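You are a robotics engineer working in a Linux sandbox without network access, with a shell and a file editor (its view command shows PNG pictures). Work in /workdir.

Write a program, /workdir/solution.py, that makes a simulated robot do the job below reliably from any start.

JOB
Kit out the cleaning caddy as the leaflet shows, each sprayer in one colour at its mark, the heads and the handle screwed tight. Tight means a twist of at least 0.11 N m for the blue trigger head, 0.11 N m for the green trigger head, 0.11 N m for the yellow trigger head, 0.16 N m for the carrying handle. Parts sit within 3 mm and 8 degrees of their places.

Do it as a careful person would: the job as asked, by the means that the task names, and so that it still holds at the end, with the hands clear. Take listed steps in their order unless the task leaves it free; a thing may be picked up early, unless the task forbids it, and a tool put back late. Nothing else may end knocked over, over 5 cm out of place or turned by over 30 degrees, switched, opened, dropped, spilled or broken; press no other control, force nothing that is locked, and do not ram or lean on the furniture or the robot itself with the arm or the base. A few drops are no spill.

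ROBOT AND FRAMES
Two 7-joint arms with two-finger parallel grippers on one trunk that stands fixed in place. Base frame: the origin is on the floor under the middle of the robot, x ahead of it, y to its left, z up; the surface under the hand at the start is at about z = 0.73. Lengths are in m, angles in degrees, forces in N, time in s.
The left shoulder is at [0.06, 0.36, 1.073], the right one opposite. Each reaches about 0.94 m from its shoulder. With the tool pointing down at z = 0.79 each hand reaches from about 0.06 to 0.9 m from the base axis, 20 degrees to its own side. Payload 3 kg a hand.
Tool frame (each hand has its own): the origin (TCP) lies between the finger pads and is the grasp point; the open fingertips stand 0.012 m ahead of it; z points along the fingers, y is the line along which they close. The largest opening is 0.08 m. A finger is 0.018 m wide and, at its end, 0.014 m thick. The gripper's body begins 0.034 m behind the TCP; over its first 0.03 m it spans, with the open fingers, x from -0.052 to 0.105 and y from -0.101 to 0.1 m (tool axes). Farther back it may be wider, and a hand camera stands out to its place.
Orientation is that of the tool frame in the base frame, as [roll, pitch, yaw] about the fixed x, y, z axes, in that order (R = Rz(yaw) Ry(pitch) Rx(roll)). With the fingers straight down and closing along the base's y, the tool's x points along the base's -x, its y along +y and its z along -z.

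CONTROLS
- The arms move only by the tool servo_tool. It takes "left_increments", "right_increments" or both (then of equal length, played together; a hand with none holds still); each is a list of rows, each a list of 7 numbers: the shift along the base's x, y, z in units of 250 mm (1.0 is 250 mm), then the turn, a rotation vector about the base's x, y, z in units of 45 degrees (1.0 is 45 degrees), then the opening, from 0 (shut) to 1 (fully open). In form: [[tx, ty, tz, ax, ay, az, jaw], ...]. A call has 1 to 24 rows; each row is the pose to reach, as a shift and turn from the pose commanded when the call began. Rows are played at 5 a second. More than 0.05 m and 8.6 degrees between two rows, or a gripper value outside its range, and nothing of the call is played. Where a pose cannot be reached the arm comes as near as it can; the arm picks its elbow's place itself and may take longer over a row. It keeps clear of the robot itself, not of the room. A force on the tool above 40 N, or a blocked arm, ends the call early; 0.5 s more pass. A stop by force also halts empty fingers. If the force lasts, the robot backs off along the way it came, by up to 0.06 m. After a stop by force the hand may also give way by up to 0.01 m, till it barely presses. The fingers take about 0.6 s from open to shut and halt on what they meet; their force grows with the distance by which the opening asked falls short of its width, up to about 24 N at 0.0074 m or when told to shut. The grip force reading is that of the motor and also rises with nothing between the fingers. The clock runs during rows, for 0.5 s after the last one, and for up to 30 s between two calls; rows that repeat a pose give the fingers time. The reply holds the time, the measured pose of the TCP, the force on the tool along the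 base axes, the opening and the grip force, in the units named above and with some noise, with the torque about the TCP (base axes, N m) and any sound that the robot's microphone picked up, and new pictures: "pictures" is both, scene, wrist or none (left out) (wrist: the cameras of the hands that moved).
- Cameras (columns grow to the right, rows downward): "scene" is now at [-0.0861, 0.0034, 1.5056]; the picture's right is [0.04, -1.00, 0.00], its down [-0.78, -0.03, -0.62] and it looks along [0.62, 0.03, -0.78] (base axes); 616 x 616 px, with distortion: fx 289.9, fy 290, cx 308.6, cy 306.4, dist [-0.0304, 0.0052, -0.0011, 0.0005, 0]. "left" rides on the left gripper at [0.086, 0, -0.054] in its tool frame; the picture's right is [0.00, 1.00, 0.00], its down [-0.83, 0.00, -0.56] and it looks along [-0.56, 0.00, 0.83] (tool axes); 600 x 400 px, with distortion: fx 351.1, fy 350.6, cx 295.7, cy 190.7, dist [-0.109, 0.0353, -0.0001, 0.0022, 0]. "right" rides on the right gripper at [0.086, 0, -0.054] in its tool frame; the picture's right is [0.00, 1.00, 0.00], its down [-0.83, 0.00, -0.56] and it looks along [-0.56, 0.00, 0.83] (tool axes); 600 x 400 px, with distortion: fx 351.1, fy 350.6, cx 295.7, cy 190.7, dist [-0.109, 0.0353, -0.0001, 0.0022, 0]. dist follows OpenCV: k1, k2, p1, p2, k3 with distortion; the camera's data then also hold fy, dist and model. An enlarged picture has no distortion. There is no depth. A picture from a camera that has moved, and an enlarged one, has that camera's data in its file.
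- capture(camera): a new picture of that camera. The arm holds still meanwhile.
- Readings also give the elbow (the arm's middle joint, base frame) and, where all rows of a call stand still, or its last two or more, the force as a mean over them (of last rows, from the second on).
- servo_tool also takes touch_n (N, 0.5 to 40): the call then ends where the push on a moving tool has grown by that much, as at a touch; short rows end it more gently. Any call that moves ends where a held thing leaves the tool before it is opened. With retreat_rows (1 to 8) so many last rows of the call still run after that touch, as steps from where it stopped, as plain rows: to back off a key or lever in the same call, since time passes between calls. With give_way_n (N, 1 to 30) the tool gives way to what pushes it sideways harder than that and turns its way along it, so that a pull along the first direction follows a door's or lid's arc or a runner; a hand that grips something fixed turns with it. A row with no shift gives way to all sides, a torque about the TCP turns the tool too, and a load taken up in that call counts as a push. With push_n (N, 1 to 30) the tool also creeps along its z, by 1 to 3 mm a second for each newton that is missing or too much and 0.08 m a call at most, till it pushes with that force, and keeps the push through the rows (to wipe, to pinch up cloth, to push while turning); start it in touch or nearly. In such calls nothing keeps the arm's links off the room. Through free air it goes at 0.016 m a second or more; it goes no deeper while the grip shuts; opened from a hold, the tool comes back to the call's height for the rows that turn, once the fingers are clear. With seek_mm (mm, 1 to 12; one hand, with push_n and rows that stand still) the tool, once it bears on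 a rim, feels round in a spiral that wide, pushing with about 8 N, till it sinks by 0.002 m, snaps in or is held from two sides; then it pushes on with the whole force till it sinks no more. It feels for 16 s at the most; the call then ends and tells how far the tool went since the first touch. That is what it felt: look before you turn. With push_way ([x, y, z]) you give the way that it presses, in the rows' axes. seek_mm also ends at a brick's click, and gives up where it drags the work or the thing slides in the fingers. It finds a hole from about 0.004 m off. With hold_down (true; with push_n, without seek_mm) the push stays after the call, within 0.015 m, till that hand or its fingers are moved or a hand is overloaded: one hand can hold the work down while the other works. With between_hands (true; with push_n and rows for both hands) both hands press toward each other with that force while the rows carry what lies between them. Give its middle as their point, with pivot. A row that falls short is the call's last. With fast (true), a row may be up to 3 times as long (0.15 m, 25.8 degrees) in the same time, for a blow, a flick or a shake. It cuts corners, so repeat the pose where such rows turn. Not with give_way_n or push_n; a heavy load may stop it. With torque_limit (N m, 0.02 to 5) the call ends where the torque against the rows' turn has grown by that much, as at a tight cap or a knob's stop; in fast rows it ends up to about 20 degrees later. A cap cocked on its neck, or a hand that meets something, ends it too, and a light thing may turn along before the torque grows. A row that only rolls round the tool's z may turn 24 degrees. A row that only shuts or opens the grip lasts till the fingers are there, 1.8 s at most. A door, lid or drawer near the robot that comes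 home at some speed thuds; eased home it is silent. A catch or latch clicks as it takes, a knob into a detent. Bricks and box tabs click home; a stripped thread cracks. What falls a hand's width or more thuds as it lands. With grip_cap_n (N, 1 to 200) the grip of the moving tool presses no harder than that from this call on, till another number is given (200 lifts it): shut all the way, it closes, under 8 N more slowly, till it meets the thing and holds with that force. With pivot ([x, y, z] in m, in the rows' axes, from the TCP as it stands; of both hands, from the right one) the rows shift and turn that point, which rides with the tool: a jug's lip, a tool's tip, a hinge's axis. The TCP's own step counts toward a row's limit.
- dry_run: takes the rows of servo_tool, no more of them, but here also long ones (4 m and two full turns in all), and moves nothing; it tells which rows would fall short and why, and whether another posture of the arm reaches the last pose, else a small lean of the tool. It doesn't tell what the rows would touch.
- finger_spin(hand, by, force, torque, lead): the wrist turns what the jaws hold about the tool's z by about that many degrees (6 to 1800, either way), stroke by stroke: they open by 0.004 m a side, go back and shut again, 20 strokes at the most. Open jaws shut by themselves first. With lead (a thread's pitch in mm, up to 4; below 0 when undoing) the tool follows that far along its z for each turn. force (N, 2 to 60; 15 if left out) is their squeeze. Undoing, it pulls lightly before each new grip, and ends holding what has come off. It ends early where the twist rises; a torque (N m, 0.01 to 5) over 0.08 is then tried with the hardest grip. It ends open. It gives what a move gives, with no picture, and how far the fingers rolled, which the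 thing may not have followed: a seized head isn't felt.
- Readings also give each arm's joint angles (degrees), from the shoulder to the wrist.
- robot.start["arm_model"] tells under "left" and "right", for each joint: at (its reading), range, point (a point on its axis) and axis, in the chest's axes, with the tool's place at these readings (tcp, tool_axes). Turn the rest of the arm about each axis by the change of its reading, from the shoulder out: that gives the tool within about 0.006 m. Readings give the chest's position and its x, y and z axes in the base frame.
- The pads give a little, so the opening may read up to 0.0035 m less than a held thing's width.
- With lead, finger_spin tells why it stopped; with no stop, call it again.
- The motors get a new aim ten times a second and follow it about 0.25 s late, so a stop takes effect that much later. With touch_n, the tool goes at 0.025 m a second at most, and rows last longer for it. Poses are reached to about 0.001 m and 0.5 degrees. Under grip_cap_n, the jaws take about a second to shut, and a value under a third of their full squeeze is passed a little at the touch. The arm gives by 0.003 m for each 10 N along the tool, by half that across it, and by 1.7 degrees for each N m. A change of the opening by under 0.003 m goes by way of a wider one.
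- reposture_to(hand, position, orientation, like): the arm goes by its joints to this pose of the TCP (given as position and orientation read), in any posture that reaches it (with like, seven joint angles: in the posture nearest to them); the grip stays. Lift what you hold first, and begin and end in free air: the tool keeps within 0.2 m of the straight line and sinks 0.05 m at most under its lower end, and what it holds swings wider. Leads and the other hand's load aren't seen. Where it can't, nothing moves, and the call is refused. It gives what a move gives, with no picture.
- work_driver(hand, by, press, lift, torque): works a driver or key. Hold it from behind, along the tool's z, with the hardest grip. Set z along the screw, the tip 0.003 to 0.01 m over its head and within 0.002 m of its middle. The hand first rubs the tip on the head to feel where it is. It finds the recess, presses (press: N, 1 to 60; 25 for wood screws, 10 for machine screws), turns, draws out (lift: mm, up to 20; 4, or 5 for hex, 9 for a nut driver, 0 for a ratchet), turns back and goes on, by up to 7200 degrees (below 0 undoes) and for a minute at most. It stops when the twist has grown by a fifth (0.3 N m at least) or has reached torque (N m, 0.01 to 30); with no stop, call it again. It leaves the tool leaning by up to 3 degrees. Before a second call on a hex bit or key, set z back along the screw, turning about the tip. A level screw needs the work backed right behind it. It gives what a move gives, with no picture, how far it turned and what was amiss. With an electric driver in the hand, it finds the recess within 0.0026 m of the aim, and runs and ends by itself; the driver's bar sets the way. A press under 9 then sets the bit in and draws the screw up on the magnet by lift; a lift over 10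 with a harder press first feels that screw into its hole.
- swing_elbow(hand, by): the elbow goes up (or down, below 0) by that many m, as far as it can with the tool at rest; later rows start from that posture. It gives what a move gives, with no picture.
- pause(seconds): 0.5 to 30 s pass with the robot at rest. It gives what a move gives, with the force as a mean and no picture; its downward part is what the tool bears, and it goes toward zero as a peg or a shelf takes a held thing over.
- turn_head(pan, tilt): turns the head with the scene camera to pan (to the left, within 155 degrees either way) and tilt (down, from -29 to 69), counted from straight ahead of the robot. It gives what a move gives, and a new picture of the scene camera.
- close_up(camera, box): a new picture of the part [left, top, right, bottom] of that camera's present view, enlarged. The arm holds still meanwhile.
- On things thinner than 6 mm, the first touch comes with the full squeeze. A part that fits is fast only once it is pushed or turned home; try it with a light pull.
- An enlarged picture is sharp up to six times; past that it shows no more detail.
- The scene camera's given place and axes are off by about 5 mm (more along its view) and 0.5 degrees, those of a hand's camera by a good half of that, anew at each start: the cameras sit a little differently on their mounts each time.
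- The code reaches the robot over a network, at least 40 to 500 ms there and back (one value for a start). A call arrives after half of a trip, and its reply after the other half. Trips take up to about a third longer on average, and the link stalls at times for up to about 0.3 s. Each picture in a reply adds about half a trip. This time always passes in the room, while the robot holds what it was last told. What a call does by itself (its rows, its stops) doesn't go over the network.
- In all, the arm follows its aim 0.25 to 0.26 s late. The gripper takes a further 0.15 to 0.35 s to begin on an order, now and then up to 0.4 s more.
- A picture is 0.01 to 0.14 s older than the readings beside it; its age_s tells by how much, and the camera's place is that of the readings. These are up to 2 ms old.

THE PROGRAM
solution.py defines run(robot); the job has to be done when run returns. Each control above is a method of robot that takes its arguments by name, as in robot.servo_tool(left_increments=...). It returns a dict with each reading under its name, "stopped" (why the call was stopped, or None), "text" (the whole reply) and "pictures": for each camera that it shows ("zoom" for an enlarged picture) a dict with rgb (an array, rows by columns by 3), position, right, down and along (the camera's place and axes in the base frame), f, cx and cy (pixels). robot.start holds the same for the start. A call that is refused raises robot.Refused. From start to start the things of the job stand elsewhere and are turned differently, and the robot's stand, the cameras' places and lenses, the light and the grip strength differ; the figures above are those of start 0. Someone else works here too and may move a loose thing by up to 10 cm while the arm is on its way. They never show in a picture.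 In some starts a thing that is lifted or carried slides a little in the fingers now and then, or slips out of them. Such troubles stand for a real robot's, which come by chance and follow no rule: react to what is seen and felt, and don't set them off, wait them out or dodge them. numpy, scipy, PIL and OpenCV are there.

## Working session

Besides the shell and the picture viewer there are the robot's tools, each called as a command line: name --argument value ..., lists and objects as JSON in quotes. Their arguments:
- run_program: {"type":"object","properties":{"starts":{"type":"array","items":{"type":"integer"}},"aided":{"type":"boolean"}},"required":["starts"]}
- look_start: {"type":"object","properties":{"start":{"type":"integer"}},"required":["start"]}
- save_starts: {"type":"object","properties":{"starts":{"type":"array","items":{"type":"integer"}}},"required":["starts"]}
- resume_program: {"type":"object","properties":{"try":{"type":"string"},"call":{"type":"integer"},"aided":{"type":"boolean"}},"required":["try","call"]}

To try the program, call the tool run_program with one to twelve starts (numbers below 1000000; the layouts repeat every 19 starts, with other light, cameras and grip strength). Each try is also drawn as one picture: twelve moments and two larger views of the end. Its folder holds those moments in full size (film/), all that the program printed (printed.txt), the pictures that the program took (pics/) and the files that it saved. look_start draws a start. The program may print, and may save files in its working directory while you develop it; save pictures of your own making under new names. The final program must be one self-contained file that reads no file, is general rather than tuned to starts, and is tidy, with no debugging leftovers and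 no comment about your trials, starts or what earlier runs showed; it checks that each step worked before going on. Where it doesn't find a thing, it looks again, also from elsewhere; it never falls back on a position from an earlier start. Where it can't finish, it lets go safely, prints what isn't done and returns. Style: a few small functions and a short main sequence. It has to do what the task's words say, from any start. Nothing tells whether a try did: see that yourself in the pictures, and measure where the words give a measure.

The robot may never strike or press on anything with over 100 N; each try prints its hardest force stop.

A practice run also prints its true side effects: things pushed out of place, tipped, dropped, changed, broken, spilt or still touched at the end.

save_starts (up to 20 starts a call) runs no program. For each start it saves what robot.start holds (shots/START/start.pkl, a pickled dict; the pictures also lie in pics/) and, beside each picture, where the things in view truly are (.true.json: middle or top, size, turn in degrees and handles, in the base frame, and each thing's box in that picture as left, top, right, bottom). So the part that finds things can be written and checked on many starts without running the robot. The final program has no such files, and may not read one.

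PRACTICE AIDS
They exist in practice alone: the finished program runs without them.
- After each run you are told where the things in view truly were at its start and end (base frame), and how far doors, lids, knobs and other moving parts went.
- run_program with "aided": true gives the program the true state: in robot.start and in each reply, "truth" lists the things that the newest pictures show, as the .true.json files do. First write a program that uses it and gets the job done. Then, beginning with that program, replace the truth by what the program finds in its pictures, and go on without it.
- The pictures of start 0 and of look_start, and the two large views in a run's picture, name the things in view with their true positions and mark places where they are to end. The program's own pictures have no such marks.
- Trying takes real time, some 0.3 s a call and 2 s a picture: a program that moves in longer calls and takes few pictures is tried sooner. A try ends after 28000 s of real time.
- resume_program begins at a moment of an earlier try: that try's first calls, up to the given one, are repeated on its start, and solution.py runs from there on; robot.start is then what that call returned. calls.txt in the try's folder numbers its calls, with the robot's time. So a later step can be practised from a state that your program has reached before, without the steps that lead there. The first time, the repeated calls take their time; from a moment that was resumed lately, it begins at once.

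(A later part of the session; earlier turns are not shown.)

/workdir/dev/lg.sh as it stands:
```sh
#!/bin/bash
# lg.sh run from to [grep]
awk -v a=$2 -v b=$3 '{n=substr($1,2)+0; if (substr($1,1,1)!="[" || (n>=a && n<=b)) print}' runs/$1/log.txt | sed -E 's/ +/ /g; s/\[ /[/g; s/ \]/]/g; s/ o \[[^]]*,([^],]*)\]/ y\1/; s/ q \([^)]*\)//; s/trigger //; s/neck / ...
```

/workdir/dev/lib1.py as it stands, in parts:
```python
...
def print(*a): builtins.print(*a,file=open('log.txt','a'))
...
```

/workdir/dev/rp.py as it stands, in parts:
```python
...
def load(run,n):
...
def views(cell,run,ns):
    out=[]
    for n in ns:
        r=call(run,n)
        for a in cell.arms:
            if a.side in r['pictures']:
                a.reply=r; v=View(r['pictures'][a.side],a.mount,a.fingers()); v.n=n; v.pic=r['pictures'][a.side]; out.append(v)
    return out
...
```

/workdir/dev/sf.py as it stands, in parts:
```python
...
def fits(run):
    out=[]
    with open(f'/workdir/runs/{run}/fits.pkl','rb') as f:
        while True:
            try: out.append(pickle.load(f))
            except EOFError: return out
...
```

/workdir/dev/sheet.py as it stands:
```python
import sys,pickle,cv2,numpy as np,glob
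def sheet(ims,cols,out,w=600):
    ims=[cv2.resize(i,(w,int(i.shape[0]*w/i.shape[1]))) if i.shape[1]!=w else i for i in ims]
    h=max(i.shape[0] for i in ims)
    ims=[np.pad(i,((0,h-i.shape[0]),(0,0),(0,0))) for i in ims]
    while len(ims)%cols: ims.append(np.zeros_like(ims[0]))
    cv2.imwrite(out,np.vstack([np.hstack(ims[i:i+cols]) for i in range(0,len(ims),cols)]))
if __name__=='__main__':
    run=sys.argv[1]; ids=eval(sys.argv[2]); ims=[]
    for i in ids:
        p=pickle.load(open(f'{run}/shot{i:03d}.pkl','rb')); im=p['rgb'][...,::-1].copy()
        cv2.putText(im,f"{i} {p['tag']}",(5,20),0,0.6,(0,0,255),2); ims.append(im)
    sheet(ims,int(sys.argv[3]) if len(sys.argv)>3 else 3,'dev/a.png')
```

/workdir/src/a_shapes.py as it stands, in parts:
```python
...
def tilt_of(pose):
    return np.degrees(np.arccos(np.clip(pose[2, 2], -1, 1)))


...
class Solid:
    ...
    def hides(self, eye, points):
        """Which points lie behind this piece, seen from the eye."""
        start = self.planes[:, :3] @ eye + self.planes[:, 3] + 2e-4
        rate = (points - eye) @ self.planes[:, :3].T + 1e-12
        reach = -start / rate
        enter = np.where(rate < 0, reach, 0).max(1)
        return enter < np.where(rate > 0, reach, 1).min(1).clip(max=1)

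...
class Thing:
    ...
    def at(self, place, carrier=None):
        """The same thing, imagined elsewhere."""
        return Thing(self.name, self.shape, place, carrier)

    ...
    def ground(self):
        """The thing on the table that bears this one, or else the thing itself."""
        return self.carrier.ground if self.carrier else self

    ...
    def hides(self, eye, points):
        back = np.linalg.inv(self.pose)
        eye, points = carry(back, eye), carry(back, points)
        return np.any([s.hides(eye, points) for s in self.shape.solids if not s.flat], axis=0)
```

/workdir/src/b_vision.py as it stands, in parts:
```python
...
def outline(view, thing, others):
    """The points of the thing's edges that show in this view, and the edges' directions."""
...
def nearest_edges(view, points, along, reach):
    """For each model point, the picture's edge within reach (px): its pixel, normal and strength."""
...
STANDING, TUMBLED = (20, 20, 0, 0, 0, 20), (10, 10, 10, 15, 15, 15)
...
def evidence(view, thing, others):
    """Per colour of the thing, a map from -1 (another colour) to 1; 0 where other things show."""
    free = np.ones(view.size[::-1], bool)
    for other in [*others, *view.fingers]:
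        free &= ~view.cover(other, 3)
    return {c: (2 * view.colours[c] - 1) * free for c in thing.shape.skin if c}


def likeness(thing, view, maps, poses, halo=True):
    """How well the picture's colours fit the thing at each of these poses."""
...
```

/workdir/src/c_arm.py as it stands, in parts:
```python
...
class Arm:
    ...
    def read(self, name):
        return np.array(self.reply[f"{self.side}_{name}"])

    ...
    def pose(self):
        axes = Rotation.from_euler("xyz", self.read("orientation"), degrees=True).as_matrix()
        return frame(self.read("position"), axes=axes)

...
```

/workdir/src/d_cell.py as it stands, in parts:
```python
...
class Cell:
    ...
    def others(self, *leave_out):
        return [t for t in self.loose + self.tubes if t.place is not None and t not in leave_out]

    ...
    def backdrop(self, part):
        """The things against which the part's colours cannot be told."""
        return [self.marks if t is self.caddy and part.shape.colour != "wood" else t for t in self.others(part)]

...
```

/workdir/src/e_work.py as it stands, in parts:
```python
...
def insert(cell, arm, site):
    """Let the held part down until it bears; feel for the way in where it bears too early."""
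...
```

```bash
cd /workdir; for s in 300 301 302 303 304 305; do echo == $s; W=150 bash dev/lg.sh 025_start$s 0 9999 "HARNESS|SETBACK|identified|cpu|Trace"; done
```

```text
== 300
[48 155] HARNESS blue ring 7 16 [0.44 0.25 0.88 -28.79 -0.04]
[50 161] SETBACK test drop
[56 177] identified blue ring 0.92 [476.59 176.18 730.] 0.00 None
[143 429] HARNESS yellow head 11 25 [0.37 -0.17 0.94 136.09 0.13]
[145 434] SETBACK test drop
[152 455] identified yellow head 0.73 [313.31 -143.14 764.27] 81.40 None
[159 487] SETBACK the arm fell short
[162 499] identified yellow head 0.71 [306.95 -155.84 751.91] 83.90 None
[170 549] identified yellow head 0.70 [298.96 -158.58 750.41] 101.35 None
[178 583] identified yellow head 0.72 [223.58 -206.91 749.84] 100.83 None
[190 656] identified yellow head 0.73 [342.58 219.31 749.48] 100.06 None
[204 708] identified yellow head 0.77 [349.48 202.41 730.] 0.00 None
[261 862] HARNESS handle 10 19 [0.54 -0.12 1.06 30.51 0.04]
[263 867] SETBACK test drop
[274 908] identified handle 0.73 [497.31 -113.25 751.54] 94.95 None
[277 925] SETBACK the handle has moved
[279 932] SETBACK the handle has moved
[281 939] SETBACK the handle has moved
[283 946] SETBACK the handle could not be grasped
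[288 965] identified handle 0.71 [496.52 -114.95 750.98] 94.52 None
[349 1151] HARNESS pumice 13 28 [0.51 -0.1 0.98 112.13 34.]
[351 1157] SETBACK test drop
[358 1181] identified pumice 0.87 [546.74 53.04 730.] 0.00 None
[363 1199] SETBACK the pumice could not be grasped
[371 1227] identified pumice 0.71 [546.99 53.37 730.] 0.00 None
[375 1245] SETBACK the pumice could not be grasped
[382 1266] identified pumice 0.74 [545.67 58.11 729.24] 9.29 None
[402 1390] cpu 233.66
== 301
[56 188] HARNESS green ring 6 12 [0.43 -0.09 0.88 28.36 0.02]
[58 193] SETBACK test drop
[69 228] identified green ring 0.98 [433.77 -84.93 730.] 0.00 None
[97 310] HARNESS green tube 6 13 [0.64 0.16 0.98 -60.77 0.02]
[99 314] SETBACK test drop
[108 350] identified green tube 0.85 [755.14 -94.43 734.91] 84.76 None
[109 382] cpu 72.20
== 302
[19 73] SETBACK the blue bottle is gone from its place
[28 106] identified blue bottle 0.67 [336.7 395.68 730.] 0.00 None
[51 175] HARNESS yellow bottle 4 16 [0.64 0.06 0.95 -56.3 0.]
[53 179] SETBACK test drop
[59 196] identified yellow bottle 0.72 [637.2 54.91 730.] 0.00 None
[104 324] HARNESS green tube 7 15 [0.54 0.17 0.98 -57.85 0.07]
[106 328] SETBACK test drop
[117 364] identified green tube 0.84 [607.64 126.31 734.09] 84.18 None
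[131 415] identified green tube 0.84 [607.25 126.75 733.59] 84.44 None
[140 445] identified green tube 0.81 [607.15 125.94 733.59] 84.44 None
[149 474] identified green tube 0.81 [606.42 123.28 733.44] 84.32 None
[158 505] identified green tube 0.82 [606.1 122.14 733.5] 84.41 None
[167 535] identified green tube 0.81 [605.95 122.32 733.27] 84.45 None
[176 565] identified green tube 0.82 [606.2 117.47 733.28] 84.33 None
[190 615] identified green tube 0.80 [606.79 113.49 734.93] 85.15 None
[204 666] identified green tube 0.83 [604.23 109.69 733.54] 84.44 None
[210 692] SETBACK the caddy is gone from its place
[223 737] identified green tube 0.83 [448.45 425.47 733.12] 84.40 None
[322 1028] HARNESS handle 11 17 [0.5 -0.07 1.04 110.49 -0.08]
[324 1033] SETBACK test drop
[330 1053] identified handle 0.94 [497.44 -63.37 759.93] 0.14 None
[367 1164] HARNESS brush 14 26 [0.49 -0.07 1.01 200.33 -11.94]
[369 1170] SETBACK test drop
[391 1252] identified brush 0.78 [654.36 276.86 753.31] 88.90 None
[403 1312] identified brush 0.80 [411.52 272.89 754.18] 93.05 None
[415 1357] identified brush 0.87 [408.79 261.26 730.] 0.00 None
[444 1448] cpu 158.44
== 303
[30 101] HARNESS green bottle 6 19 [0.34 0.17 0.97 22.45 0.]
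[32 105] SETBACK test drop
[43 141] identified green bottle 0.67 [342.83 168.21 730.] 0.00 None
[93 280] SETBACK the blue tube has slipped out
[105 322] identified blue tube 0.81 [522.94 102. 733.84] 84.26 None
[117 389] identified blue tube 0.84 [541.67 86.87 733.06] 84.01 None
[126 421] identified blue tube 0.86 [528.26 83.36 732.7] 83.83 None
[135 456] identified blue tube 0.88 [519.69 81.09 732.96] 83.91 None
[143 492] identified blue tube 0.87 [509.44 76.34 733.27] 84.04 None
[171 608] identified blue tube 0.84 [506.68 76.26 732.99] 84.09 None
[199 726] identified blue tube 0.83 [474.71 5.93 749.57] 7.10 None
[201 734] SETBACK the blue tube has moved
[204 746] SETBACK the blue tube has moved
[206 751] SETBACK the blue tube has moved
[208 756] SETBACK the blue tube has moved
[210 760] SETBACK the blue tube has moved
[212 765] SETBACK the blue tube has moved
[214 770] SETBACK the blue tube has moved
[216 775] SETBACK the blue tube has moved
[217 781] cpu 163.45
== 304
[38 131] HARNESS yellow bottle 9 20 [0.56 0.1 0.97 -51.21 0.03]
[40 137] SETBACK test drop
[52 178] identified yellow bottle 0.65 [505.91 102.37 785.18] 115.44 None
[70 246] identified yellow bottle 0.67 [335.29 445.37 730.] 0.00 None
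[123 400] HARNESS yellow tube 12 23 [0.59 0.19 1. -51.77 0.02]
[125 405] SETBACK test drop
[131 421] identified yellow tube 0.86 [609.84 150.3 789.94] 115.25 None
[139 475] identified yellow tube 0.91 [613.27 142.94 791.25] 116.78 None
[149 515] identified yellow tube 0.90 [612.67 144.15 790.73] 116.20 None
[159 578] identified yellow tube 0.90 [610.66 145.49 790.56] 116.23 None
[167 632] identified yellow tube 0.83 [609.18 149.08 788.84] 114.59 None
[181 711] identified yellow tube 0.82 [607.67 151.82 788.22] 114.39 None
[192 776] identified yellow tube 0.69 [599.78 160.21 784.51] 111.75 None
[208 836] identified yellow tube 0.83 [599.95 160.58 784.62] 112.20 None
[225 900] identified yellow tube 0.84 [599.85 160.56 785.02] 111.91 None
[241 958] identified yellow tube 0.85 [599.94 160.67 784.59] 111.85 None
[257 1018] identified yellow tube 0.79 [599.59 160.43 785.45] 111.99 None
[264 1047] cpu 275.76
== 305
[37 124] HARNESS yellow bottle 3 16 [0.4 0.3 0.92 -27.21 0.]
[39 128] SETBACK test drop
[50 164] identified yellow bottle 0.66 [472.32 304.23 751.56] 89.83 None
[62 214] identified yellow bottle 0.62 [414.91 383.34 751.3] 89.86 None
[75 258] identified yellow bottle 0.62 [596.94 195.73 730.] 0.00 None
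[95 316] HARNESS green ring 4 10 [0.39 0.19 0.88 -104.92 0.]
[97 320] SETBACK test drop
[103 338] identified green ring 0.96 [390.93 191.02 730.] 0.00 None
[206 639] SETBACK the handle has moved
[242 752] HARNESS brush 15 21 [0.56 -0.06 0.91 114.36 -11.92]
[244 758] SETBACK test drop
[251 778] identified brush 0.74 [552.84 -46.74 760.62] 0.64 None
[272 863] HARNESS pumice 6 13 [0.54 -0.17 0.9 90.52 -0.03]
[274 868] SETBACK test drop
[280 886] identified pumice 0.62 [519.32 -182.99 730.] 0.00 None
[290 924] cpu 101.67
```

```bash
cd /workdir; cat dev/tv2.py | head -40; W=190 bash dev/lg.sh 025_start302 117 150 | grep -v "  fit\| fit \|shows\|ADVANCE"; python dev/tv2.py 025_start302 "[114,115,116,117,128,131]" 3 520
```

```text
import sys; sys.path.insert(0,'/workdir/dev')
from tv import *
import sheet,os
def call(run,n):
    r=pickle.load(open(f'/workdir/runs/{run}/call{n:04d}.pkl','rb'))
    for p in r.get('pictures',{}).values():
        if p['rgb'].ndim<3: p['rgb']=cv2.imdecode(p['rgb'],1)
        p['call']=n
    return r
def calls(run): return sorted(int(f[-8:-4]) for f in glob.glob(f'/workdir/runs/{run}/call0*.pkl')+glob.glob(f'/workdir/runs/{run}/call1*.pkl'))
def pics(run,ns=None):
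    out=[]
    for n in (ns or calls(run)[1:]):
        r=call(run,n)
        for c,p in r['pictures'].items(): out.append((n,c,p,r))
    return out
if __name__=='__main__':
    P=pics(sys.argv[1],eval(sys.argv[2]) if len(sys.argv)>2 else None); ims=[]
    for n,c,p,r in P:
        im=p['rgb'][...,::-1].copy(); cv2.putText(im,f'{n} {c}',(5,25),0,0.8,(0,0,255),2); ims.append(im)
    sheet.sheet(ims,int(sys.argv[3]) if len(sys.argv)>3 else 4,'/workdir/dev/a.png',int(sys.argv[4]) if len(sys.argv)>4 else 400)
[117 364] L 17 p [0.6622,0.1246,0.8957] y-2.9 F [-0.5,0.3,1.1] w 79.6 
[117 364] identified green tube 0.84 [607.64 126.31 734.09] 84.18 None
[117 364] plan green tube left 1.12 None [0.66 0.22 0.76 0. 24.] [0.66 0.09 0.76 0. 24.] 84.18 84.18 None
[118 375] L 24 p [0.6724,0.2155,0.8705] y172.8 F [0.0,-0.3,0.3] w 0.3 
[119 376] L 4 p [0.6747,0.2204,0.8002] y179.9 F [0.9,0.2,1.0] w 0.3 
[120 378] L 9 t4 p [0.655,0.2197,0.7579] y179.9 F [0.1,-0.3,-0.5] w 0.3 
[121 384] L 24 t4 p [0.6548,0.0995,0.7578] y179.9 F [-0.4,-0.4,-0.1] w 0.3 
[122 385] L 2 t4 p [0.6552,0.0898,0.7584] y180.0 F [-0.2,-0.4,0.3] w 0.3 
[123 386] L 5 p [0.674,0.0938,0.7997] y180.0 F [0.7,0.2,0.1] w 0.3 
[124 389] L 12 p [0.621,-0.0001,0.9038] y-128.1 F [0.0,0.0,-0.9] w 79.8 
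[125 393] L 17 p [0.635,0.0929,0.9031] y112.1 F [-0.6,0.0,0.2] w 79.8 
[126 397] L 17 p [0.7085,0.0351,0.9035] y-8.0 F [0.2,-0.6,-0.7] w 79.8 
[127 403] L 24 p [0.6428,0.0902,0.8983] y167.8 F [0.3,-0.3,0.0] Tz -0.05 w 79.8 
[128 406] L 11 p [0.6142,0.1122,0.895] y-118.9 F [-0.1,0.5,0.0] Tz -0.05 w 79.8 
[129 408] L 10 p [0.6644,0.1614,0.9024] y-178.9 F [-1.2,0.4,0.8] w 79.8 
[130 411] L 10 p [0.6119,0.2066,0.896] y120.9 F [-0.2,-0.4,0.8] w 79.8 
[131 415] L 17 p [0.6942,0.1608,0.8955] y0.8 F [-0.2,0.1,-0.9] w 79.8 
[131 415] identified green tube 0.84 [607.25 126.75 733.59] 84.44 None
[131 415] plan green tube left 1.12 None [0.65 0.22 0.76 0. 24.] [0.65 0.09 0.76 0. 24.] 84.44 84.44 None
[132 424] L 24 p [0.6728,0.2192,0.8707] y173.0 F [0.6,0.9,-0.7] w 0.0 
[133 426] L 4 p [0.6721,0.2211,0.7995] y179.8 F [0.3,-0.1,-0.1] w 0.0 
[134 428] L 9 t4 p [0.6539,0.2222,0.7569] y179.8 F [0.4,-0.6,-0.6] w 0.0 
[135 430] L 24 t4 p [0.6538,0.1881,0.7582] y179.8 F [0.8,0.2,0.0] w 0.0 9 (left hand): the force on the tool changed by as much as was as 
[136 432] L 5 p [0.6723,0.193,0.7981] y-179.7 F [-0.5,-0.5,-0.6] w 0.0 
[137 435] L 13 p [0.6264,0.0936,0.9044] y-120.5 F [0.3,0.4,-0.1] w 79.8 
[138 438] L 10 p [0.6777,0.1399,0.9107] y179.4 F [-0.8,0.4,-0.4] w 79.8 
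[139 440] L 10 p [0.628,0.188,0.9046] y119.5 F [0.5,0.6,-0.4] w 79.8 
[140 445] L 17 p [0.7071,0.1399,0.9033] y-0.3 F [0.1,0.5,-0.2] w 79.8 
[140 445] identified green tube 0.81 [607.15 125.94 733.59] 84.44 None
[140 445] plan green tube left 1.12 None [0.65 0.22 0.76 20. 24.] [0.65 0.09 0.76 20. 24.] 84.44 84.44 None
[141 454] L 24 p [0.6748,0.2173,0.8731] y177.9 F [-0.5,-1.0,-0.1] w 0.2 
[142 456] L 6 p [0.6708,0.228,0.7987] y-160.1 F [0.8,-0.3,0.3] w 0.2 
[143 458] L 9 t4 p [0.6532,0.2212,0.7576] y-160.1 F [0.3,0.7,0.2] w 0.2 
[144 461] L 24 t4 p [0.6529,0.1851,0.7581] y-160.1 F [-0.2,-0.2,-0.1] w 0.2 9 (left hand): the force on the tool changed by as much as was as 
[145 462] L 5 p [0.6709,0.1953,0.798] y-160.1 F [-0.4,0.2,-0.1] w 0.2 
[146 465] L 11 p [0.6255,0.0913,0.9049] y-120.5 F [0.0,0.0,0.4] w 80.1 
[147 468] L 10 p [0.6771,0.1373,0.9108] y179.4 F [0.5,-0.6,0.1] w 80.1 
[148 470] L 10 p [0.6267,0.1839,0.9045] y119.5 F [0.4,0.2,0.1] w 80.1 
[149 474] L 17 p [0.7059,0.1368,0.9028] y-0.5 F [0.0,0.2,1.0] w 80.1 
[149 474] identified green tube 0.81 [606.42 123.28 733.44] 84.32 None
[149 474] plan green tube left 1.13 None [0.65 0.22 0.76 -20. 24.] [0.65 0.09 0.76 -20. 24.] 84.32 84.32 None
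[150 484] L 24 p [0.6701,0.2123,0.8362] y159.9 F [0.1,0.2,-0.4] w 0.0 
```

View /workdir/dev/a.png

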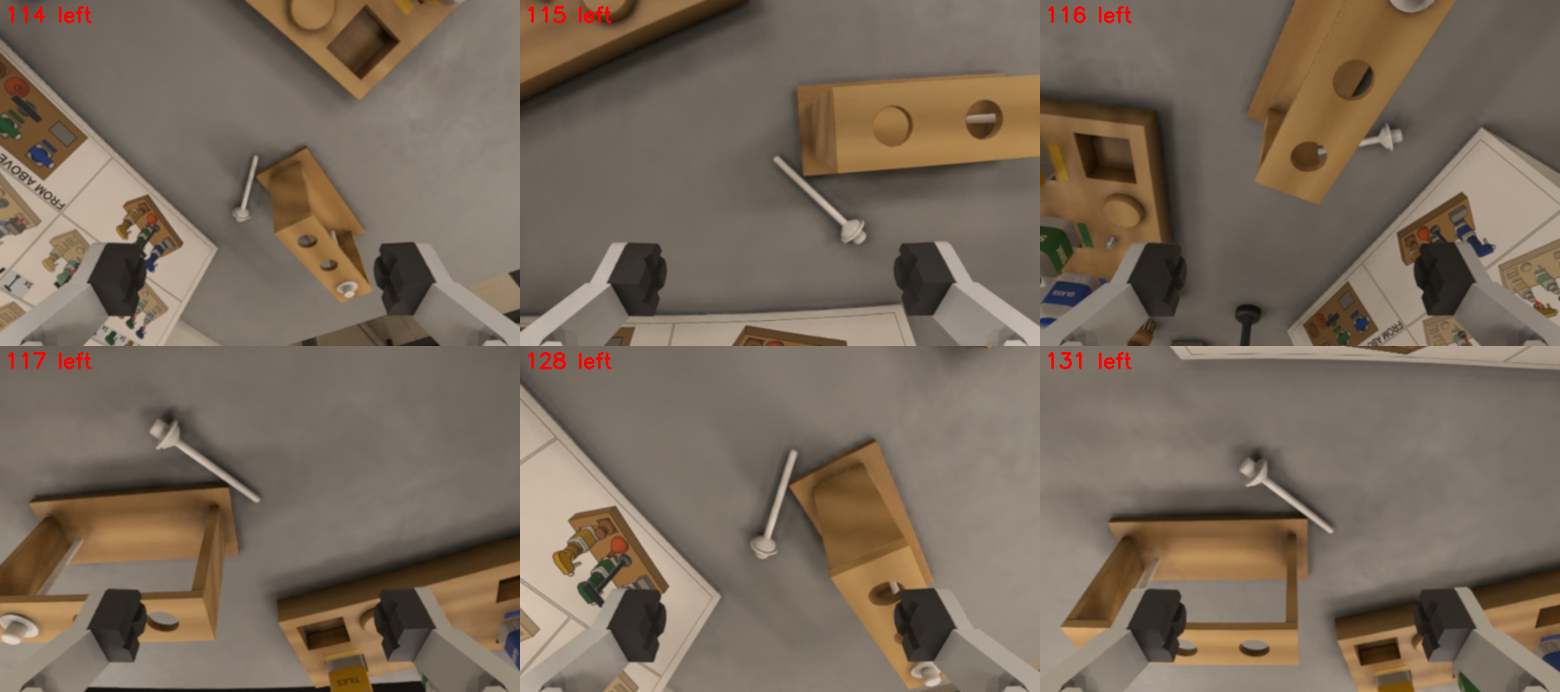

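```bash
cd /workdir; python dev/tv2.py 025_start301 "[105,106,108]" 3 520; cp dev/a.png dev/a1.png; python dev/tv2.py 025_start303 "[102,103,105]" 3 520; cp dev/a.png dev/a2.png;  python dev/tv2.py 025_start304 "[128,129,131]" 3 520; cp dev/a.png dev/a3.png; python dev/tv2.py 025_start300 "[356,358,362]" 3 520; cp dev/a.png dev/a4.png; python -c "
import cv2,numpy as np
cv2.imwrite('dev/a.png',np.vstack([cv2.imread(f'dev/a{i}.png') for i in (1,2,3,4)]))"; W=170 bash dev/lg.sh 025_start303 92 200 "plan|ident|SETB"; W=170 bash dev/lg.sh 025_start304 125 200 "plan|ident|SETB";  W=200 bash dev/lg.sh 025_start300 358 402 "plan|ident|SETB|t6"; grep -h "^\[9[12] .*\] L" runs/025_start303/log.txt | cut -c1-300
```

```text
[93 280] SETBACK the blue tube has slipped out
[105 322] identified blue tube 0.81 [522.94 102. 733.84] 84.26 None
[105 322] plan blue tube right 3.04 None [0.46 0.21 0.75 180. 44.] [0.48 0.17 0.75 180. 44.] 84.26 84.26 None
[117 389] identified blue tube 0.84 [541.67 86.87 733.06] 84.01 None
[117 389] plan blue tube left 1.12 None [0.57 0.1 0.76 -120. 24.] [0.39 0.17 0.76 -120. 24.] 84.01 84.01 None
[126 421] identified blue tube 0.86 [528.26 83.36 732.7] 83.83 None
[126 421] plan blue tube left 1.12 None [0.52 0.13 0.76 -100. 24.] [0.27 0.13 0.76 -100. 24.] 83.83 83.83 None
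[135 456] identified blue tube 0.88 [519.69 81.09 732.96] 83.91 None
[135 456] plan blue tube left 1.12 None [0.52 0.13 0.76 -80. 24.] [0.27 0.13 0.76 -80. 24.] 83.91 83.91 None
[143 492] identified blue tube 0.87 [509.44 76.34 733.27] 84.04 None
[143 492] plan blue tube left 11.12 None [0.51 0.13 0.76 -100. 24.] [0.26 0.13 0.76 -100. 24.] 84.04 84.04 None
[171 608] identified blue tube 0.84 [506.68 76.26 732.99] 84.09 None
[171 608] plan blue tube left 11.12 None [0.51 0.13 0.76 -100. 24.] [0.26 0.13 0.76 -100. 24.] 84.09 84.09 None
[199 726] identified blue tube 0.83 [474.71 5.93 749.57] 7.10 None
[199 726] plan blue tube left 0.09 0.01 [0.47 0.02 0.86 -178.45 0.] [0.47 0.02 0.86 -182.54 -1.85] 7.10 0.00 blue bottle
[125 405] SETBACK test drop
[131 421] identified yellow tube 0.86 [609.84 150.3 789.94] 115.25 None
[131 421] plan yellow tube left 0.00 None [0.61 0.18 0.79 -100. 0.] [0.59 0.15 0.79 -100. 0.] 115.25 115.25 None
[139 475] identified yellow tube 0.91 [613.27 142.94 791.25] 116.78 None
[139 475] plan yellow tube right 0.69 None [0.63 0.15 0.79 120. 0.] [0.46 0.08 0.79 120. 0.] 116.78 116.78 None
[149 515] identified yellow tube 0.90 [612.67 144.15 790.73] 116.20 None
[149 515] plan yellow tube right 1.58 None [0.63 0.15 0.8 140. 24.] [0.46 0.08 0.8 140. 24.] 116.20 116.20 None
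[159 578] identified yellow tube 0.90 [610.66 145.49 790.56] 116.23 None
[159 578] plan yellow tube left 2.96 None [0.63 0.15 0.8 -80. -24.] [0.46 0.08 0.8 -80. -24.] 116.23 116.23 None
[167 632] identified yellow tube 0.83 [609.18 149.08 788.84] 114.59 None
[167 632] plan yellow tube left 3.19 None [0.63 0.15 0.79 -60. -24.] [0.46 0.08 0.79 -60. -24.] 114.59 114.59 None
[181 711] identified yellow tube 0.82 [607.67 151.82 788.22] 114.39 None
[181 711] plan yellow tube right 2.79 None [0.63 0.15 0.79 160. 44.] [0.46 0.08 0.79 160. 44.] 114.39 114.39 None
[192 776] identified yellow tube 0.69 [599.78 160.21 784.51] 111.75 None
[192 776] plan yellow tube right 1.12 None [0.58 0.11 0.79 180. 24.] [0.46 0.16 0.79 180. 24.] 111.75 111.75 None
[358 1181] identified pumice 0.87 [546.74 53.04 730.] 0.00 None
[358 1181] plan pumice right 8.20 0.06 [0.55 0.05 0.78 110.23 44.] [0.55 0.05 0.78 110.2 44.] 0.00 0.00 caddy
[362 1197] R 12 t6 p [0.5443,0.0528,0.7759] y-70.0 F [-0.9,-0.9,0.0] w 75.0 
[363 1199] SETBACK the pumice could not be grasped
[371 1227] identified pumice 0.71 [546.99 53.37 730.] 0.00 None
[371 1227] plan pumice right 8.82 0.06 [0.55 0.05 0.78 110.05 34.] [0.55 0.05 0.78 110.2 34.] 0.00 0.00 caddy
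[374 1243] R 12 t6 p [0.5454,0.0542,0.7753] y-69.6 F [-0.2,0.6,0.1] w 75.2 
[375 1245] SETBACK the pumice could not be grasped
[382 1266] identified pumice 0.74 [545.67 58.11 729.24] 9.29 None
[382 1266] plan funnel right 12.36 0.01 [0.66 -0.39 0.78 121.18 55.] [0.4 0.01 0.81 110.2 55.] 0.00 0.00 caddy
[385 1282] R 12 t6 p [0.6589,-0.387,0.7833] y-59.1 F [0.1,0.1,0.1] w 26.9 
[393 1307] plan rack left 0.85 0.04 [0.54 0.3 0.83 -89.88 0.] [0.54 0.33 0.83 -89.88 0.] 0.00 0.00 None
[396 1346] L 12 t6 p [0.541,0.3007,0.8336] y90.0 F [-0.1,0.3,0.0] w 59.1 
```

View /workdir/dev/a.png

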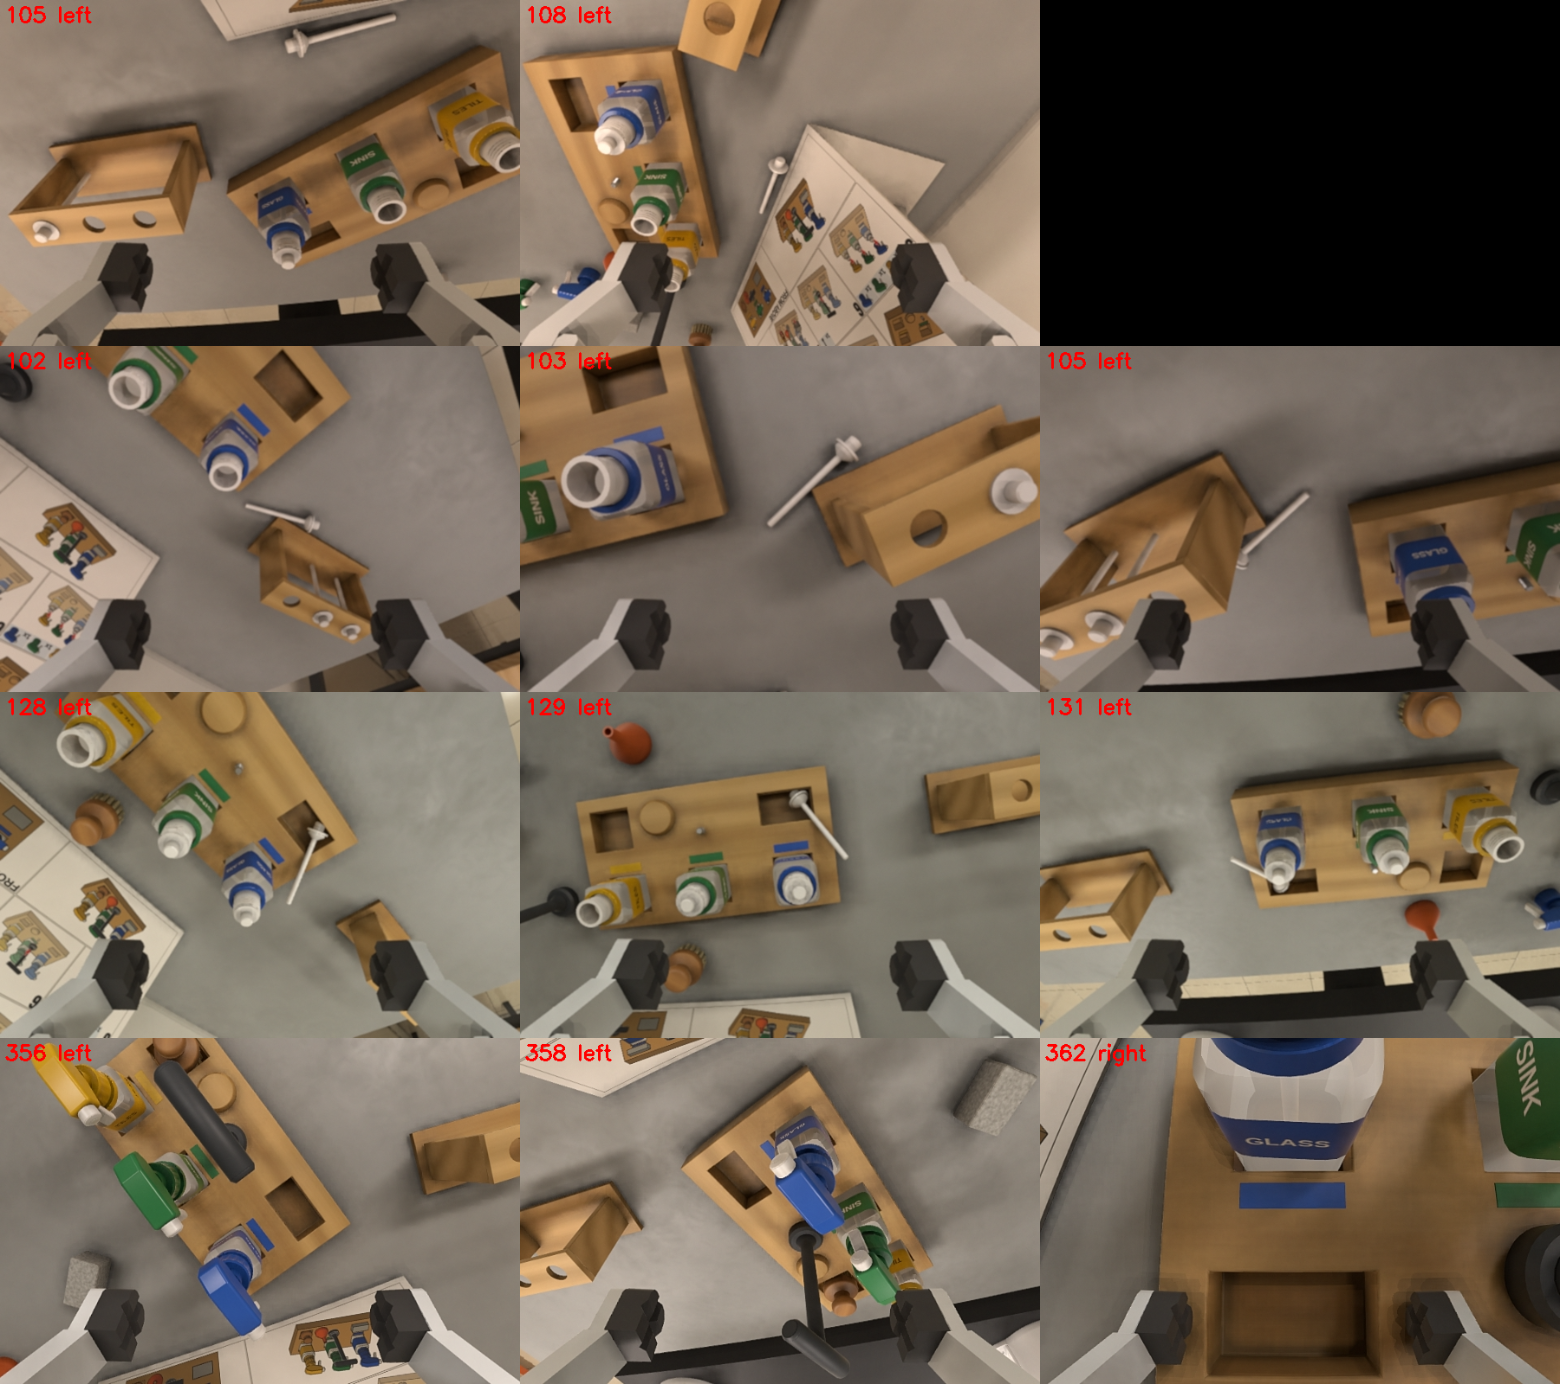

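```bash
cd /workdir; W=200 bash dev/lg.sh 025_start300 274 300 | grep -v "shows\|ADVANCE" | awk 'NR<4 || !/fit handle/ || NR>24' | cut -c1-190 | tail -52; python - <<'E'
import pickle
for n in range(88,94):
    r=pickle.load(open(f'/workdir/runs/025_start303/call{n:04d}.pkl','rb')); print(n, r['stopped'], r['left_opening'], r['left_position'])
E
cat dev/t_find.py dev/t_case.py dev/rp.py
```

```text
[276 922] L 24 p [0.376,-0.1847,0.7833] y30.9 F [0.8,0.3,-0.5] w 29.1 
[277 925] L 12 t6 p [0.3995,-0.1725,0.7458] y30.4 F [0.4,-0.5,0.0] w 29.1 
[277 925] SETBACK the handle has moved
[277 925] plan handle left 12.57 0.01 [0.39 -0.18 0.75 -149.38 34.] [0.36 0.36 0.84 -149.38 -60.95] 94.95 0.00 None
[278 929] L 13 p [0.3721,-0.1879,0.7829] y30.4 F [0.3,-0.5,-1.3] w 29.1 
[279 932] L 12 t6 p [0.3947,-0.1747,0.7464] y30.4 F [-0.7,-0.4,-0.7] w 29.1 
[279 932] SETBACK the handle has moved
[279 932] plan handle left 11.14 0.01 [0.39 -0.18 0.75 -149.27 34.] [0.36 0.36 0.84 -149.27 -60.95] 94.95 0.00 None
[280 936] L 11 p [0.3669,-0.1923,0.7853] y30.8 F [0.2,-0.2,-0.1] w 29.1 
[280 936] fit handle q0.69 d [0. -0.1 0.] 
[281 939] L 12 t6 p [0.3884,-0.1787,0.7469] y30.8 F [0.1,-0.2,-1.4] w 29.1 
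[281 939] fit handle q0.90 d [-3.1 -1.8 0.] 
[281 939] SETBACK the handle has moved
[281 939] plan handle left 10.45 0.01 [0.39 -0.18 0.75 -149.37 34.] [0.36 0.36 0.84 -149.37 -60.95] 94.95 0.00 None
[282 943] L 11 p [0.364,-0.1928,0.7822] y30.7 F [0.1,-1.0,-0.7] w 29.1 
[282 943] fit handle q0.66 d [-1.4 -0.4 0.] 
[283 946] L 12 t6 p [0.3781,-0.1854,0.7601] y30.7 F [-0.5,0.1,0.4] w 29.1 10 (left hand): the force on the tool changed by as much as was a 
[283 946] SETBACK the handle could not be grasped
[284 952] L 24 p [0.4779,0.5198,1.1023] y120.0 F [0.0,0.0,-0.9] w 29.1 
[285 956] R 16 p [0.3796,-0.1217,0.9043] y129.1 F [-0.4,0.0,0.8] w 80.0 
[286 958] R 10 p [0.4375,-0.1607,0.9106] y-170.5 F [-0.2,0.1,-0.1] w 80.0 
[287 961] R 10 p [0.3934,-0.2142,0.9042] y-110.6 F [0.9,0.1,0.2] w 80.0 
[288 965] R 17 p [0.4658,-0.1556,0.9031] y8.9 F [0.6,0.0,0.9] w 80.0 
[288 965] fit handle 4 q 0.70 d [0.2 0.4 -1.7] 
[288 965] fit handle 4 q 0.70 d [-1. 1.4 -2.2] 
[288 965] fit handle 4 q 0.71 d [-1.8 -3.9 3.7] 
[288 965] fit handle 4 q 0.70 d [-1.4 -2.3 2.6] 
[288 965] fit handle 4 q 0.71 d [0.6 0.1 1.2] 
[288 965] fit handle 4 q 0.40 d [0.3 0.1 -1.9] 
[288 965] fit handle 4 q 0.33 d [-0.7 -0.2 -0.1] 
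[288 965] fit handle 4 q 0.27 d [-0.3 -0.7 -1.] 
[288 965] identified handle 0.71 [496.52 -114.95 750.98] 94.52 None
[288 965] plan handle left 15.57 0.01 [0.4 -0.17 0.75 -149.43 44.] [0.36 0.36 0.84 -149.43 -50.52] 94.52 0.00 None
[289 972] R 18 p [0.482,-0.5191,1.0989] y-120.2 F [-0.3,0.8,-0.3] w 80.0 
[290 978] L 24 p [0.373,-0.189,0.9926] y30.6 F [0.3,0.4,0.1] w 29.1 
[291 980] L 7 p [0.3733,-0.1903,0.7786] y30.6 F [-0.1,1.2,0.3] w 29.1 
[291 980] fit handle q0.89 d [0.2 -0.4 0.] 
[292 984] L 12 t6 p [0.3977,-0.1736,0.7453] y30.5 F [0.3,-0.4,0.0] w 29.1 
[292 984] fit handle q0.91 d [-2. -1. 0.] 
[293 985] L 2 p [0.398,-0.1738,0.7455] y30.5 F [-0.4,0.0,0.5] w 13.0 
[294 992] L 24 p [0.3859,0.3353,0.9697] y30.6 F [-0.7,-0.1,-1.4] w 13.0 
[295 995] L 10 p [0.3826,0.3749,0.8847] y30.5 F [-0.1,-0.7,-0.3] Tz 0.06 w 13.0 
[295 995] fit handle q0.86 d [1.4 1.4 -0.] 
[295 995] fit handle q0.84 d [2.2 1.9 0.5] 
[296 999] L 17 t3 p [0.3637,0.3607,0.845] y30.7 F [0.4,1.6,-0.1] w 13.0 16 (left hand): the force on the tool changed by as much as was a 
[297 1001] L 2 p [0.3637,0.3608,0.845] y30.7 F [-0.1,0.5,0.9] w 27.1 
[298 1002] L 6 p [0.392,0.3775,0.876] y30.7 F [0.2,-0.8,0.7] w 27.1 
[298 1002] fit handle q0.89 d [0.3 -0.9 -0.] 
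[298 1002] plan handle left 3.09 0.02 [0.36 0.36 0.88 -57.07 24.] [0.46 0.01 0.91 18.03 24.] 0.00 0.00 caddy
[299 1008] L 24 p [0.3697,0.3436,0.9689] y123.1 F [1.2,-0.1,1.0] w 32.9 
[300 1009] L 3 p [0.3688,0.344,0.9186] y123.0 F [-0.2,0.7,0.0] w 32.9 
[300 1009] fit handle q0.96 d [-0.7 -0.9 -0.] 
88 None 0.0496 [0.4816, 0.5196, 1.1006]
89 None 0.0496 [0.4816, 0.5196, 1.1006]
90 None 0.0496 [0.4816, 0.5196, 1.1006]
91 None 0.0496 [0.4816, 0.5195, 1.1006]
92 stopped in row 1 (right hand): the held thing left the tool; the commanded pose is now the measured one 0.0496 [0.4815, 0.5196, 1.1006]
93 None 0.0496 [0.4816, 0.5197, 1.1006]
import os
from rp import *
import re
def cases(runs):
    for run in runs:
        L=open(f'/workdir/runs/{run}/log.txt').read()
        for m in re.finditer(r'\[(\d+) \d+\] HARNESS (.*?) \d+ \d+ \[',L): yield run,int(m[1])+2,m[2]
def truth(run,ns,p):
    key=p.name.replace(" bottle","-banded bottle") if "tube" not in p.name else "dip tube"
    return [t for n in ns for t in call(run,n).get('truth',[]) if key in t['name']]
_fit=fit; Q=[]
def fit(t,*a,**k):
    q=_fit(t,*a,**k); Q.append((round(q,2),t.pose)); return q
if __name__=='__main__':
  ims=[]
  for run,n,name in cases(sys.argv[1:]):
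    cell=load(run,n); p=cell.by[name]; ns=[k for k in range(n+1,n+26) if os.path.exists(f'/workdir/runs/{run}/call{k:04d}.pkl')]
    end=[int(m[1]) for m in re.finditer(r'\[(\d+) \d+\] identified',open(f'/workdir/runs/{run}/log.txt').read()) if int(m[1])>n][:1]
    V=views(cell,run,[k for k in ns if not end or k<=end[0]]); last=p.middle; spot=np.r_[last[:2],cell.floor(last)+0.02]; tried=[]
    for k in range(3):
        # the four recorded views that are aimed nearest to the spot
        close=V[:4] if k==0 else sorted(V,key=lambda v:np.linalg.norm(np.cross(v.given[:3,2],spot-v.eye)))[:4]
        Q.clear(); t0=time.process_time(); ok=cell.identify(p,close,spot); tried.append(spot)
        print(run[9:],name[-14:],k,spot,ok,[q for q,_ in Q],f'{time.process_time()-t0:.1f}s',end=' ')
        if ok: print(p.middle,round(tilt_of(p.pose)),p.carrier and p.carrier.name); ims.append(crop(close[0],[p],cell.others(p),200)); break
        print(); spot=cell.likeliest_spot(p,V[:4*k+4],tried)
        if spot is None: break
  show(ims,8,200)
import os,sys,re; sys.path.insert(0,'/workdir/dev'); os.chdir('/workdir')
import rp, t_find, t_plan, pickle, numpy as np, time
from rp import views
T=t_plan
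def located(run,n,name):
    f=f'/workdir/dev/case_{run}_{n}.pkl'
    if not os.path.exists(f):
        cell=rp.load(run,n); p=cell.by[name]; ns=[k for k in range(n+1,n+26) if os.path.exists(f'/workdir/runs/{run}/call{k:04d}.pkl')]
        end=[int(m[1]) for m in re.finditer(r'\[(\d+) \d+\] identified',open(f'/workdir/runs/{run}/log.txt').read()) if int(m[1])>n][:1]
        V=views(cell,run,[k for k in ns if not end or k<=end[0]]); last=p.middle; spot=np.r_[last[:2],cell.floor(last)+0.02]; tried=[]
        for k in range(3):
            close=V[:4] if k==0 else sorted(V,key=lambda v:np.linalg.norm(np.cross(v.given[:3,2],spot-v.eye)))[:4]
            if cell.identify(p,close,spot): break
            tried.append(spot); spot=cell.likeliest_spot(p,V[:4*k+4],tried)
        pickle.dump({t.name:(t.place,t.carrier and t.carrier.name) for t in cell.loose+cell.tubes},open(f,'wb'))
    cell=T.Cell(T.Fake(pickle.load(open(f'/workdir/runs/{run}/call0000.pkl','rb')))); by={t.name:t for t in cell.loose+cell.tubes}; by[None]=None
    for k,(place,c) in pickle.load(open(f,'rb')).items(): by[k].place,by[k].carrier=place,by[c]
    return cell,by[name]
if __name__=='__main__':
  for run,n,name in t_find.cases(sys.argv[1:]):
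    cell,p=located(run,n,name); T.out=[]; todo=[p]; t0=time.process_time()
    if not p.fallen: continue
    try:
        for k in range(8):
            if todo: T.advance(cell,todo)
    except T.Impasse as e: T.out.append('FAIL '+str(e))
    print(run,name[-14:],f'{time.process_time()-t0:.0f}s',' '.join(T.out),flush=True)
import sys,time; sys.path.insert(0,'/workdir/dev')
from tv2 import *
exec(src('a_shapes','b_vision','c_arm','d_cell','e_work')); g=globals()
np.set_printoptions(precision=2,suppress=True,linewidth=200)
def note(*a): pass
class Fake:
    def __init__(s,st): s.start=st
def load(run,n):
    cell=Cell(Fake(pickle.load(open(f'/workdir/runs/{run}/call0000.pkl','rb'))))
    f=[f for f in sorted(glob.glob(f'/workdir/runs/{run}/state*.pkl')) if int(f[-8:-4])<=n][-1]
    st=pickle.load(open(f,'rb')); by={t.name:t for t in cell.loose+cell.tubes}; by[None]=None
    for a in cell.arms: vars(a).update(st['arms'][a.side]); by[a.side]=a; a.reply=call(run,int(f[-8:-4]))
    for name,d in st['things'].items(): vars(by[name]).update({**d,'carrier':by[d['carrier']]})
    for t in cell.loose+cell.tubes:
        if t.carrier in cell.arms: t.rest_on(None)
    for s in cell.steps: s[:]=[p for p in s if p.name in st['todo']]
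    cell.by=by; return cell
def views(cell,run,ns):
    out=[]
    for n in ns:
        r=call(run,n)
        for a in cell.arms:
            if a.side in r['pictures']:
                a.reply=r; v=View(r['pictures'][a.side],a.mount,a.fingers()); v.n=n; v.pic=r['pictures'][a.side]; out.append(v)
    return out
def crop(v,ts,others,w,pad=25):
    px=v.pixels(carry(ts[0].pose,ts[0].shape.corners)); lo=px.min(0)-pad; hi=px.max(0)+pad; c=(lo+hi)/2; h=max((hi-lo).max(),20); s=w/h; o=c-h/2
    im=cv2.warpAffine(v.pic['rgb'][...,::-1],np.array([[s,0,-o[0]*s],[0,s,-o[1]*s]]),(w,w),flags=cv2.INTER_CUBIC)
    for t in ts:
        pts,_=outline(v,t,others)
        for u in v.pixels(pts): cv2.circle(im,tuple(((u-o)*s).round().astype(int)),1,(255,0,255),-1)
    return im
def show(ims,cols,w): sheet.sheet(ims,cols,'/workdir/dev/a.png',w)
```

```bash
cd /workdir; cat > dev/t_false.py <<'E'
import os,re,glob,sys; sys.path.insert(0,'/workdir/dev')
from rp import *
def belied(part, views, others):
    shown=[np.zeros(8)]
    for view in views:
        for thing in others:
            if np.linalg.norm(thing.middle-part.middle)<thing.shape.radius+0.12:
                points, along = outline(view, thing, [t for t in others if t is not thing])
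                hidden = part.hides(view.eye, points) if len(points) else []
                if np.any(hidden): shown.append(nearest_edges(view, points[hidden], along[hidden], 1.5)[2])
    s=np.concatenate(shown); return s.mean(), len(s)-8
def colour(cell,p,g,V):
    return np.mean([likeness(g,v,evidence(v,g,cell.backdrop(p)),g.pose[None],halo=False)[0] for v in V])
for run in sys.argv[1:]:
    L=open(f'/workdir/runs/{run}/log.txt').read(); F=[]
    with open(f'/workdir/runs/{run}/fits.pkl','rb') as f:
        while True:
            try: F.append(pickle.load(f))
            except EOFError: break
    seen={}
    for m in re.finditer(r'\[(\d+) \d+\] identified (.*?) 0\.\d+ \[',L):
        n,name=int(m[1]),m[2]; seen[name]=seen.get(name,0)+1
        if seen[name]>2 and not (run.endswith('303') and n==199): continue
        cell=load(run,n-1); p=cell.by[name]; fs=[f for f in F if f['n']==n and f['name']==name and tuple(f['slack'])==TUMBLED]
        V=views(cell,run,[c for c,_,_ in fs[0]['views']]); others=cell.others(p); out=[]
        best=max(fs,key=lambda f:f['q'])
        for tag,f in [('best',best)]+[('home',f) for f in fs[:3] if any(s.ground.place is not None and np.linalg.norm((f['start']-s.pose)[:3,3])<0.02 for s in (p.entry,p.seat,*p.spares))][:2]:
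            g=p.at(f['end']); b=belied(g,V,others); out.append(f"{tag} q{f['q']:.2f} t{tilt_of(g.pose):.0f} col{colour(cell,p,g,V):.2f} bel{b[0]:.2f}/{b[1]}")
        print(run[9:],n,name[-12:],' | '.join(out),flush=True)
E
python dev/t_false.py 025_start30{0,1,2,3,4,5}
```

```text
300 56 ue neck ring best q0.91 t1 col0.76 bel0.00/0
300 152 trigger head best q0.72 t81 col0.24 bel0.23/20 | home q0.20 t5 col-0.44 bel0.93/665 | home q0.27 t7 col-0.43 bel0.95/612
300 162 trigger head best q0.70 t84 col0.24 bel0.26/10
300 274 handle best q0.72 t95 col0.65 bel0.25/5 | home q0.21 t8 col-0.43 bel0.94/186 | home q0.20 t9 col-0.42 bel0.93/178
300 288 handle best q0.71 t95 col0.69 bel0.34/8
300 358 pumice best q0.86 t6 col-0.83 bel0.68/17 | home q0.86 t6 col-0.83 bel0.68/17 | home q0.86 t6 col-0.83 bel0.68/17
300 371 pumice best q0.70 t2 col-0.82 bel0.43/6 | home q0.70 t2 col-0.82 bel0.43/6 | home q0.70 t2 col-0.82 bel0.43/6
301 69 en neck ring best q0.97 t0 col0.72 bel0.00/0
301 108 green bottle best q0.84 t85 col0.70 bel0.09/1 | home q0.52 t15 col0.00 bel0.90/84 | home q0.52 t15 col0.00 bel0.90/84
302 28 blue bottle best q0.66 t0 col0.38 bel0.00/0
302 59 ellow bottle best q0.72 t0 col0.57 bel0.12/3
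302 117 green bottle best q0.84 t84 col0.57 bel0.00/0 | home q0.23 t7 col-0.02 bel0.20/2
302 131 green bottle best q0.83 t84 col0.59 bel0.25/4 | home q0.17 t9 col-0.04 bel0.11/1
302 330 handle best q0.93 t0 col0.68 bel0.25/229 | home q0.21 t6 col-0.48 bel0.89/255 | home q0.21 t4 col-0.49 bel0.89/251
302 391 brush best q0.77 t89 col0.08 bel0.36/19
302 403 brush best q0.79 t93 col0.79 bel0.00/0
303 43 green bottle best q0.66 t0 col0.19 bel0.25/168
303 105  blue bottle best q0.80 t84 col0.58 bel0.33/7 | home q0.47 t10 col0.00 bel0.91/77 | home q0.47 t10 col0.00 bel0.91/77
303 117  blue bottle best q0.83 t84 col0.64 bel0.00/0 | home q0.35 t6 col0.00 bel0.93/122 | home q0.35 t6 col0.00 bel0.93/122
303 199  blue bottle best q0.82 t84 col0.62 bel0.11/1 | home q0.82 t7 col0.00 bel0.20/2 | home q0.82 t7 col0.00 bel0.20/2
304 52 ellow bottle best q0.64 t115 col0.56 bel0.42/295
304 70 ellow bottle best q0.66 t0 col0.49 bel0.00/0
304 131 ellow bottle best q0.85 t115 col0.53 bel0.17/6
304 139 ellow bottle best q0.90 t117 col0.52 bel0.24/9
305 50 ellow bottle best q0.65 t90 col0.61 bel0.42/21
305 62 ellow bottle best q0.61 t90 col0.56 bel0.00/0
305 103 en neck ring best q0.95 t0 col0.73 bel0.00/0 | home q0.42 t5 col0.00 bel0.52/11 | home q0.42 t5 col0.00 bel0.52/11
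305 251 brush best q0.73 t1 col0.36 bel0.32/74 | home q0.30 t8 col0.00 bel0.68/32 | home q0.30 t8 col0.00 bel0.68/32
305 280 pumice best q0.62 t2 col0.77 bel0.00/0
```

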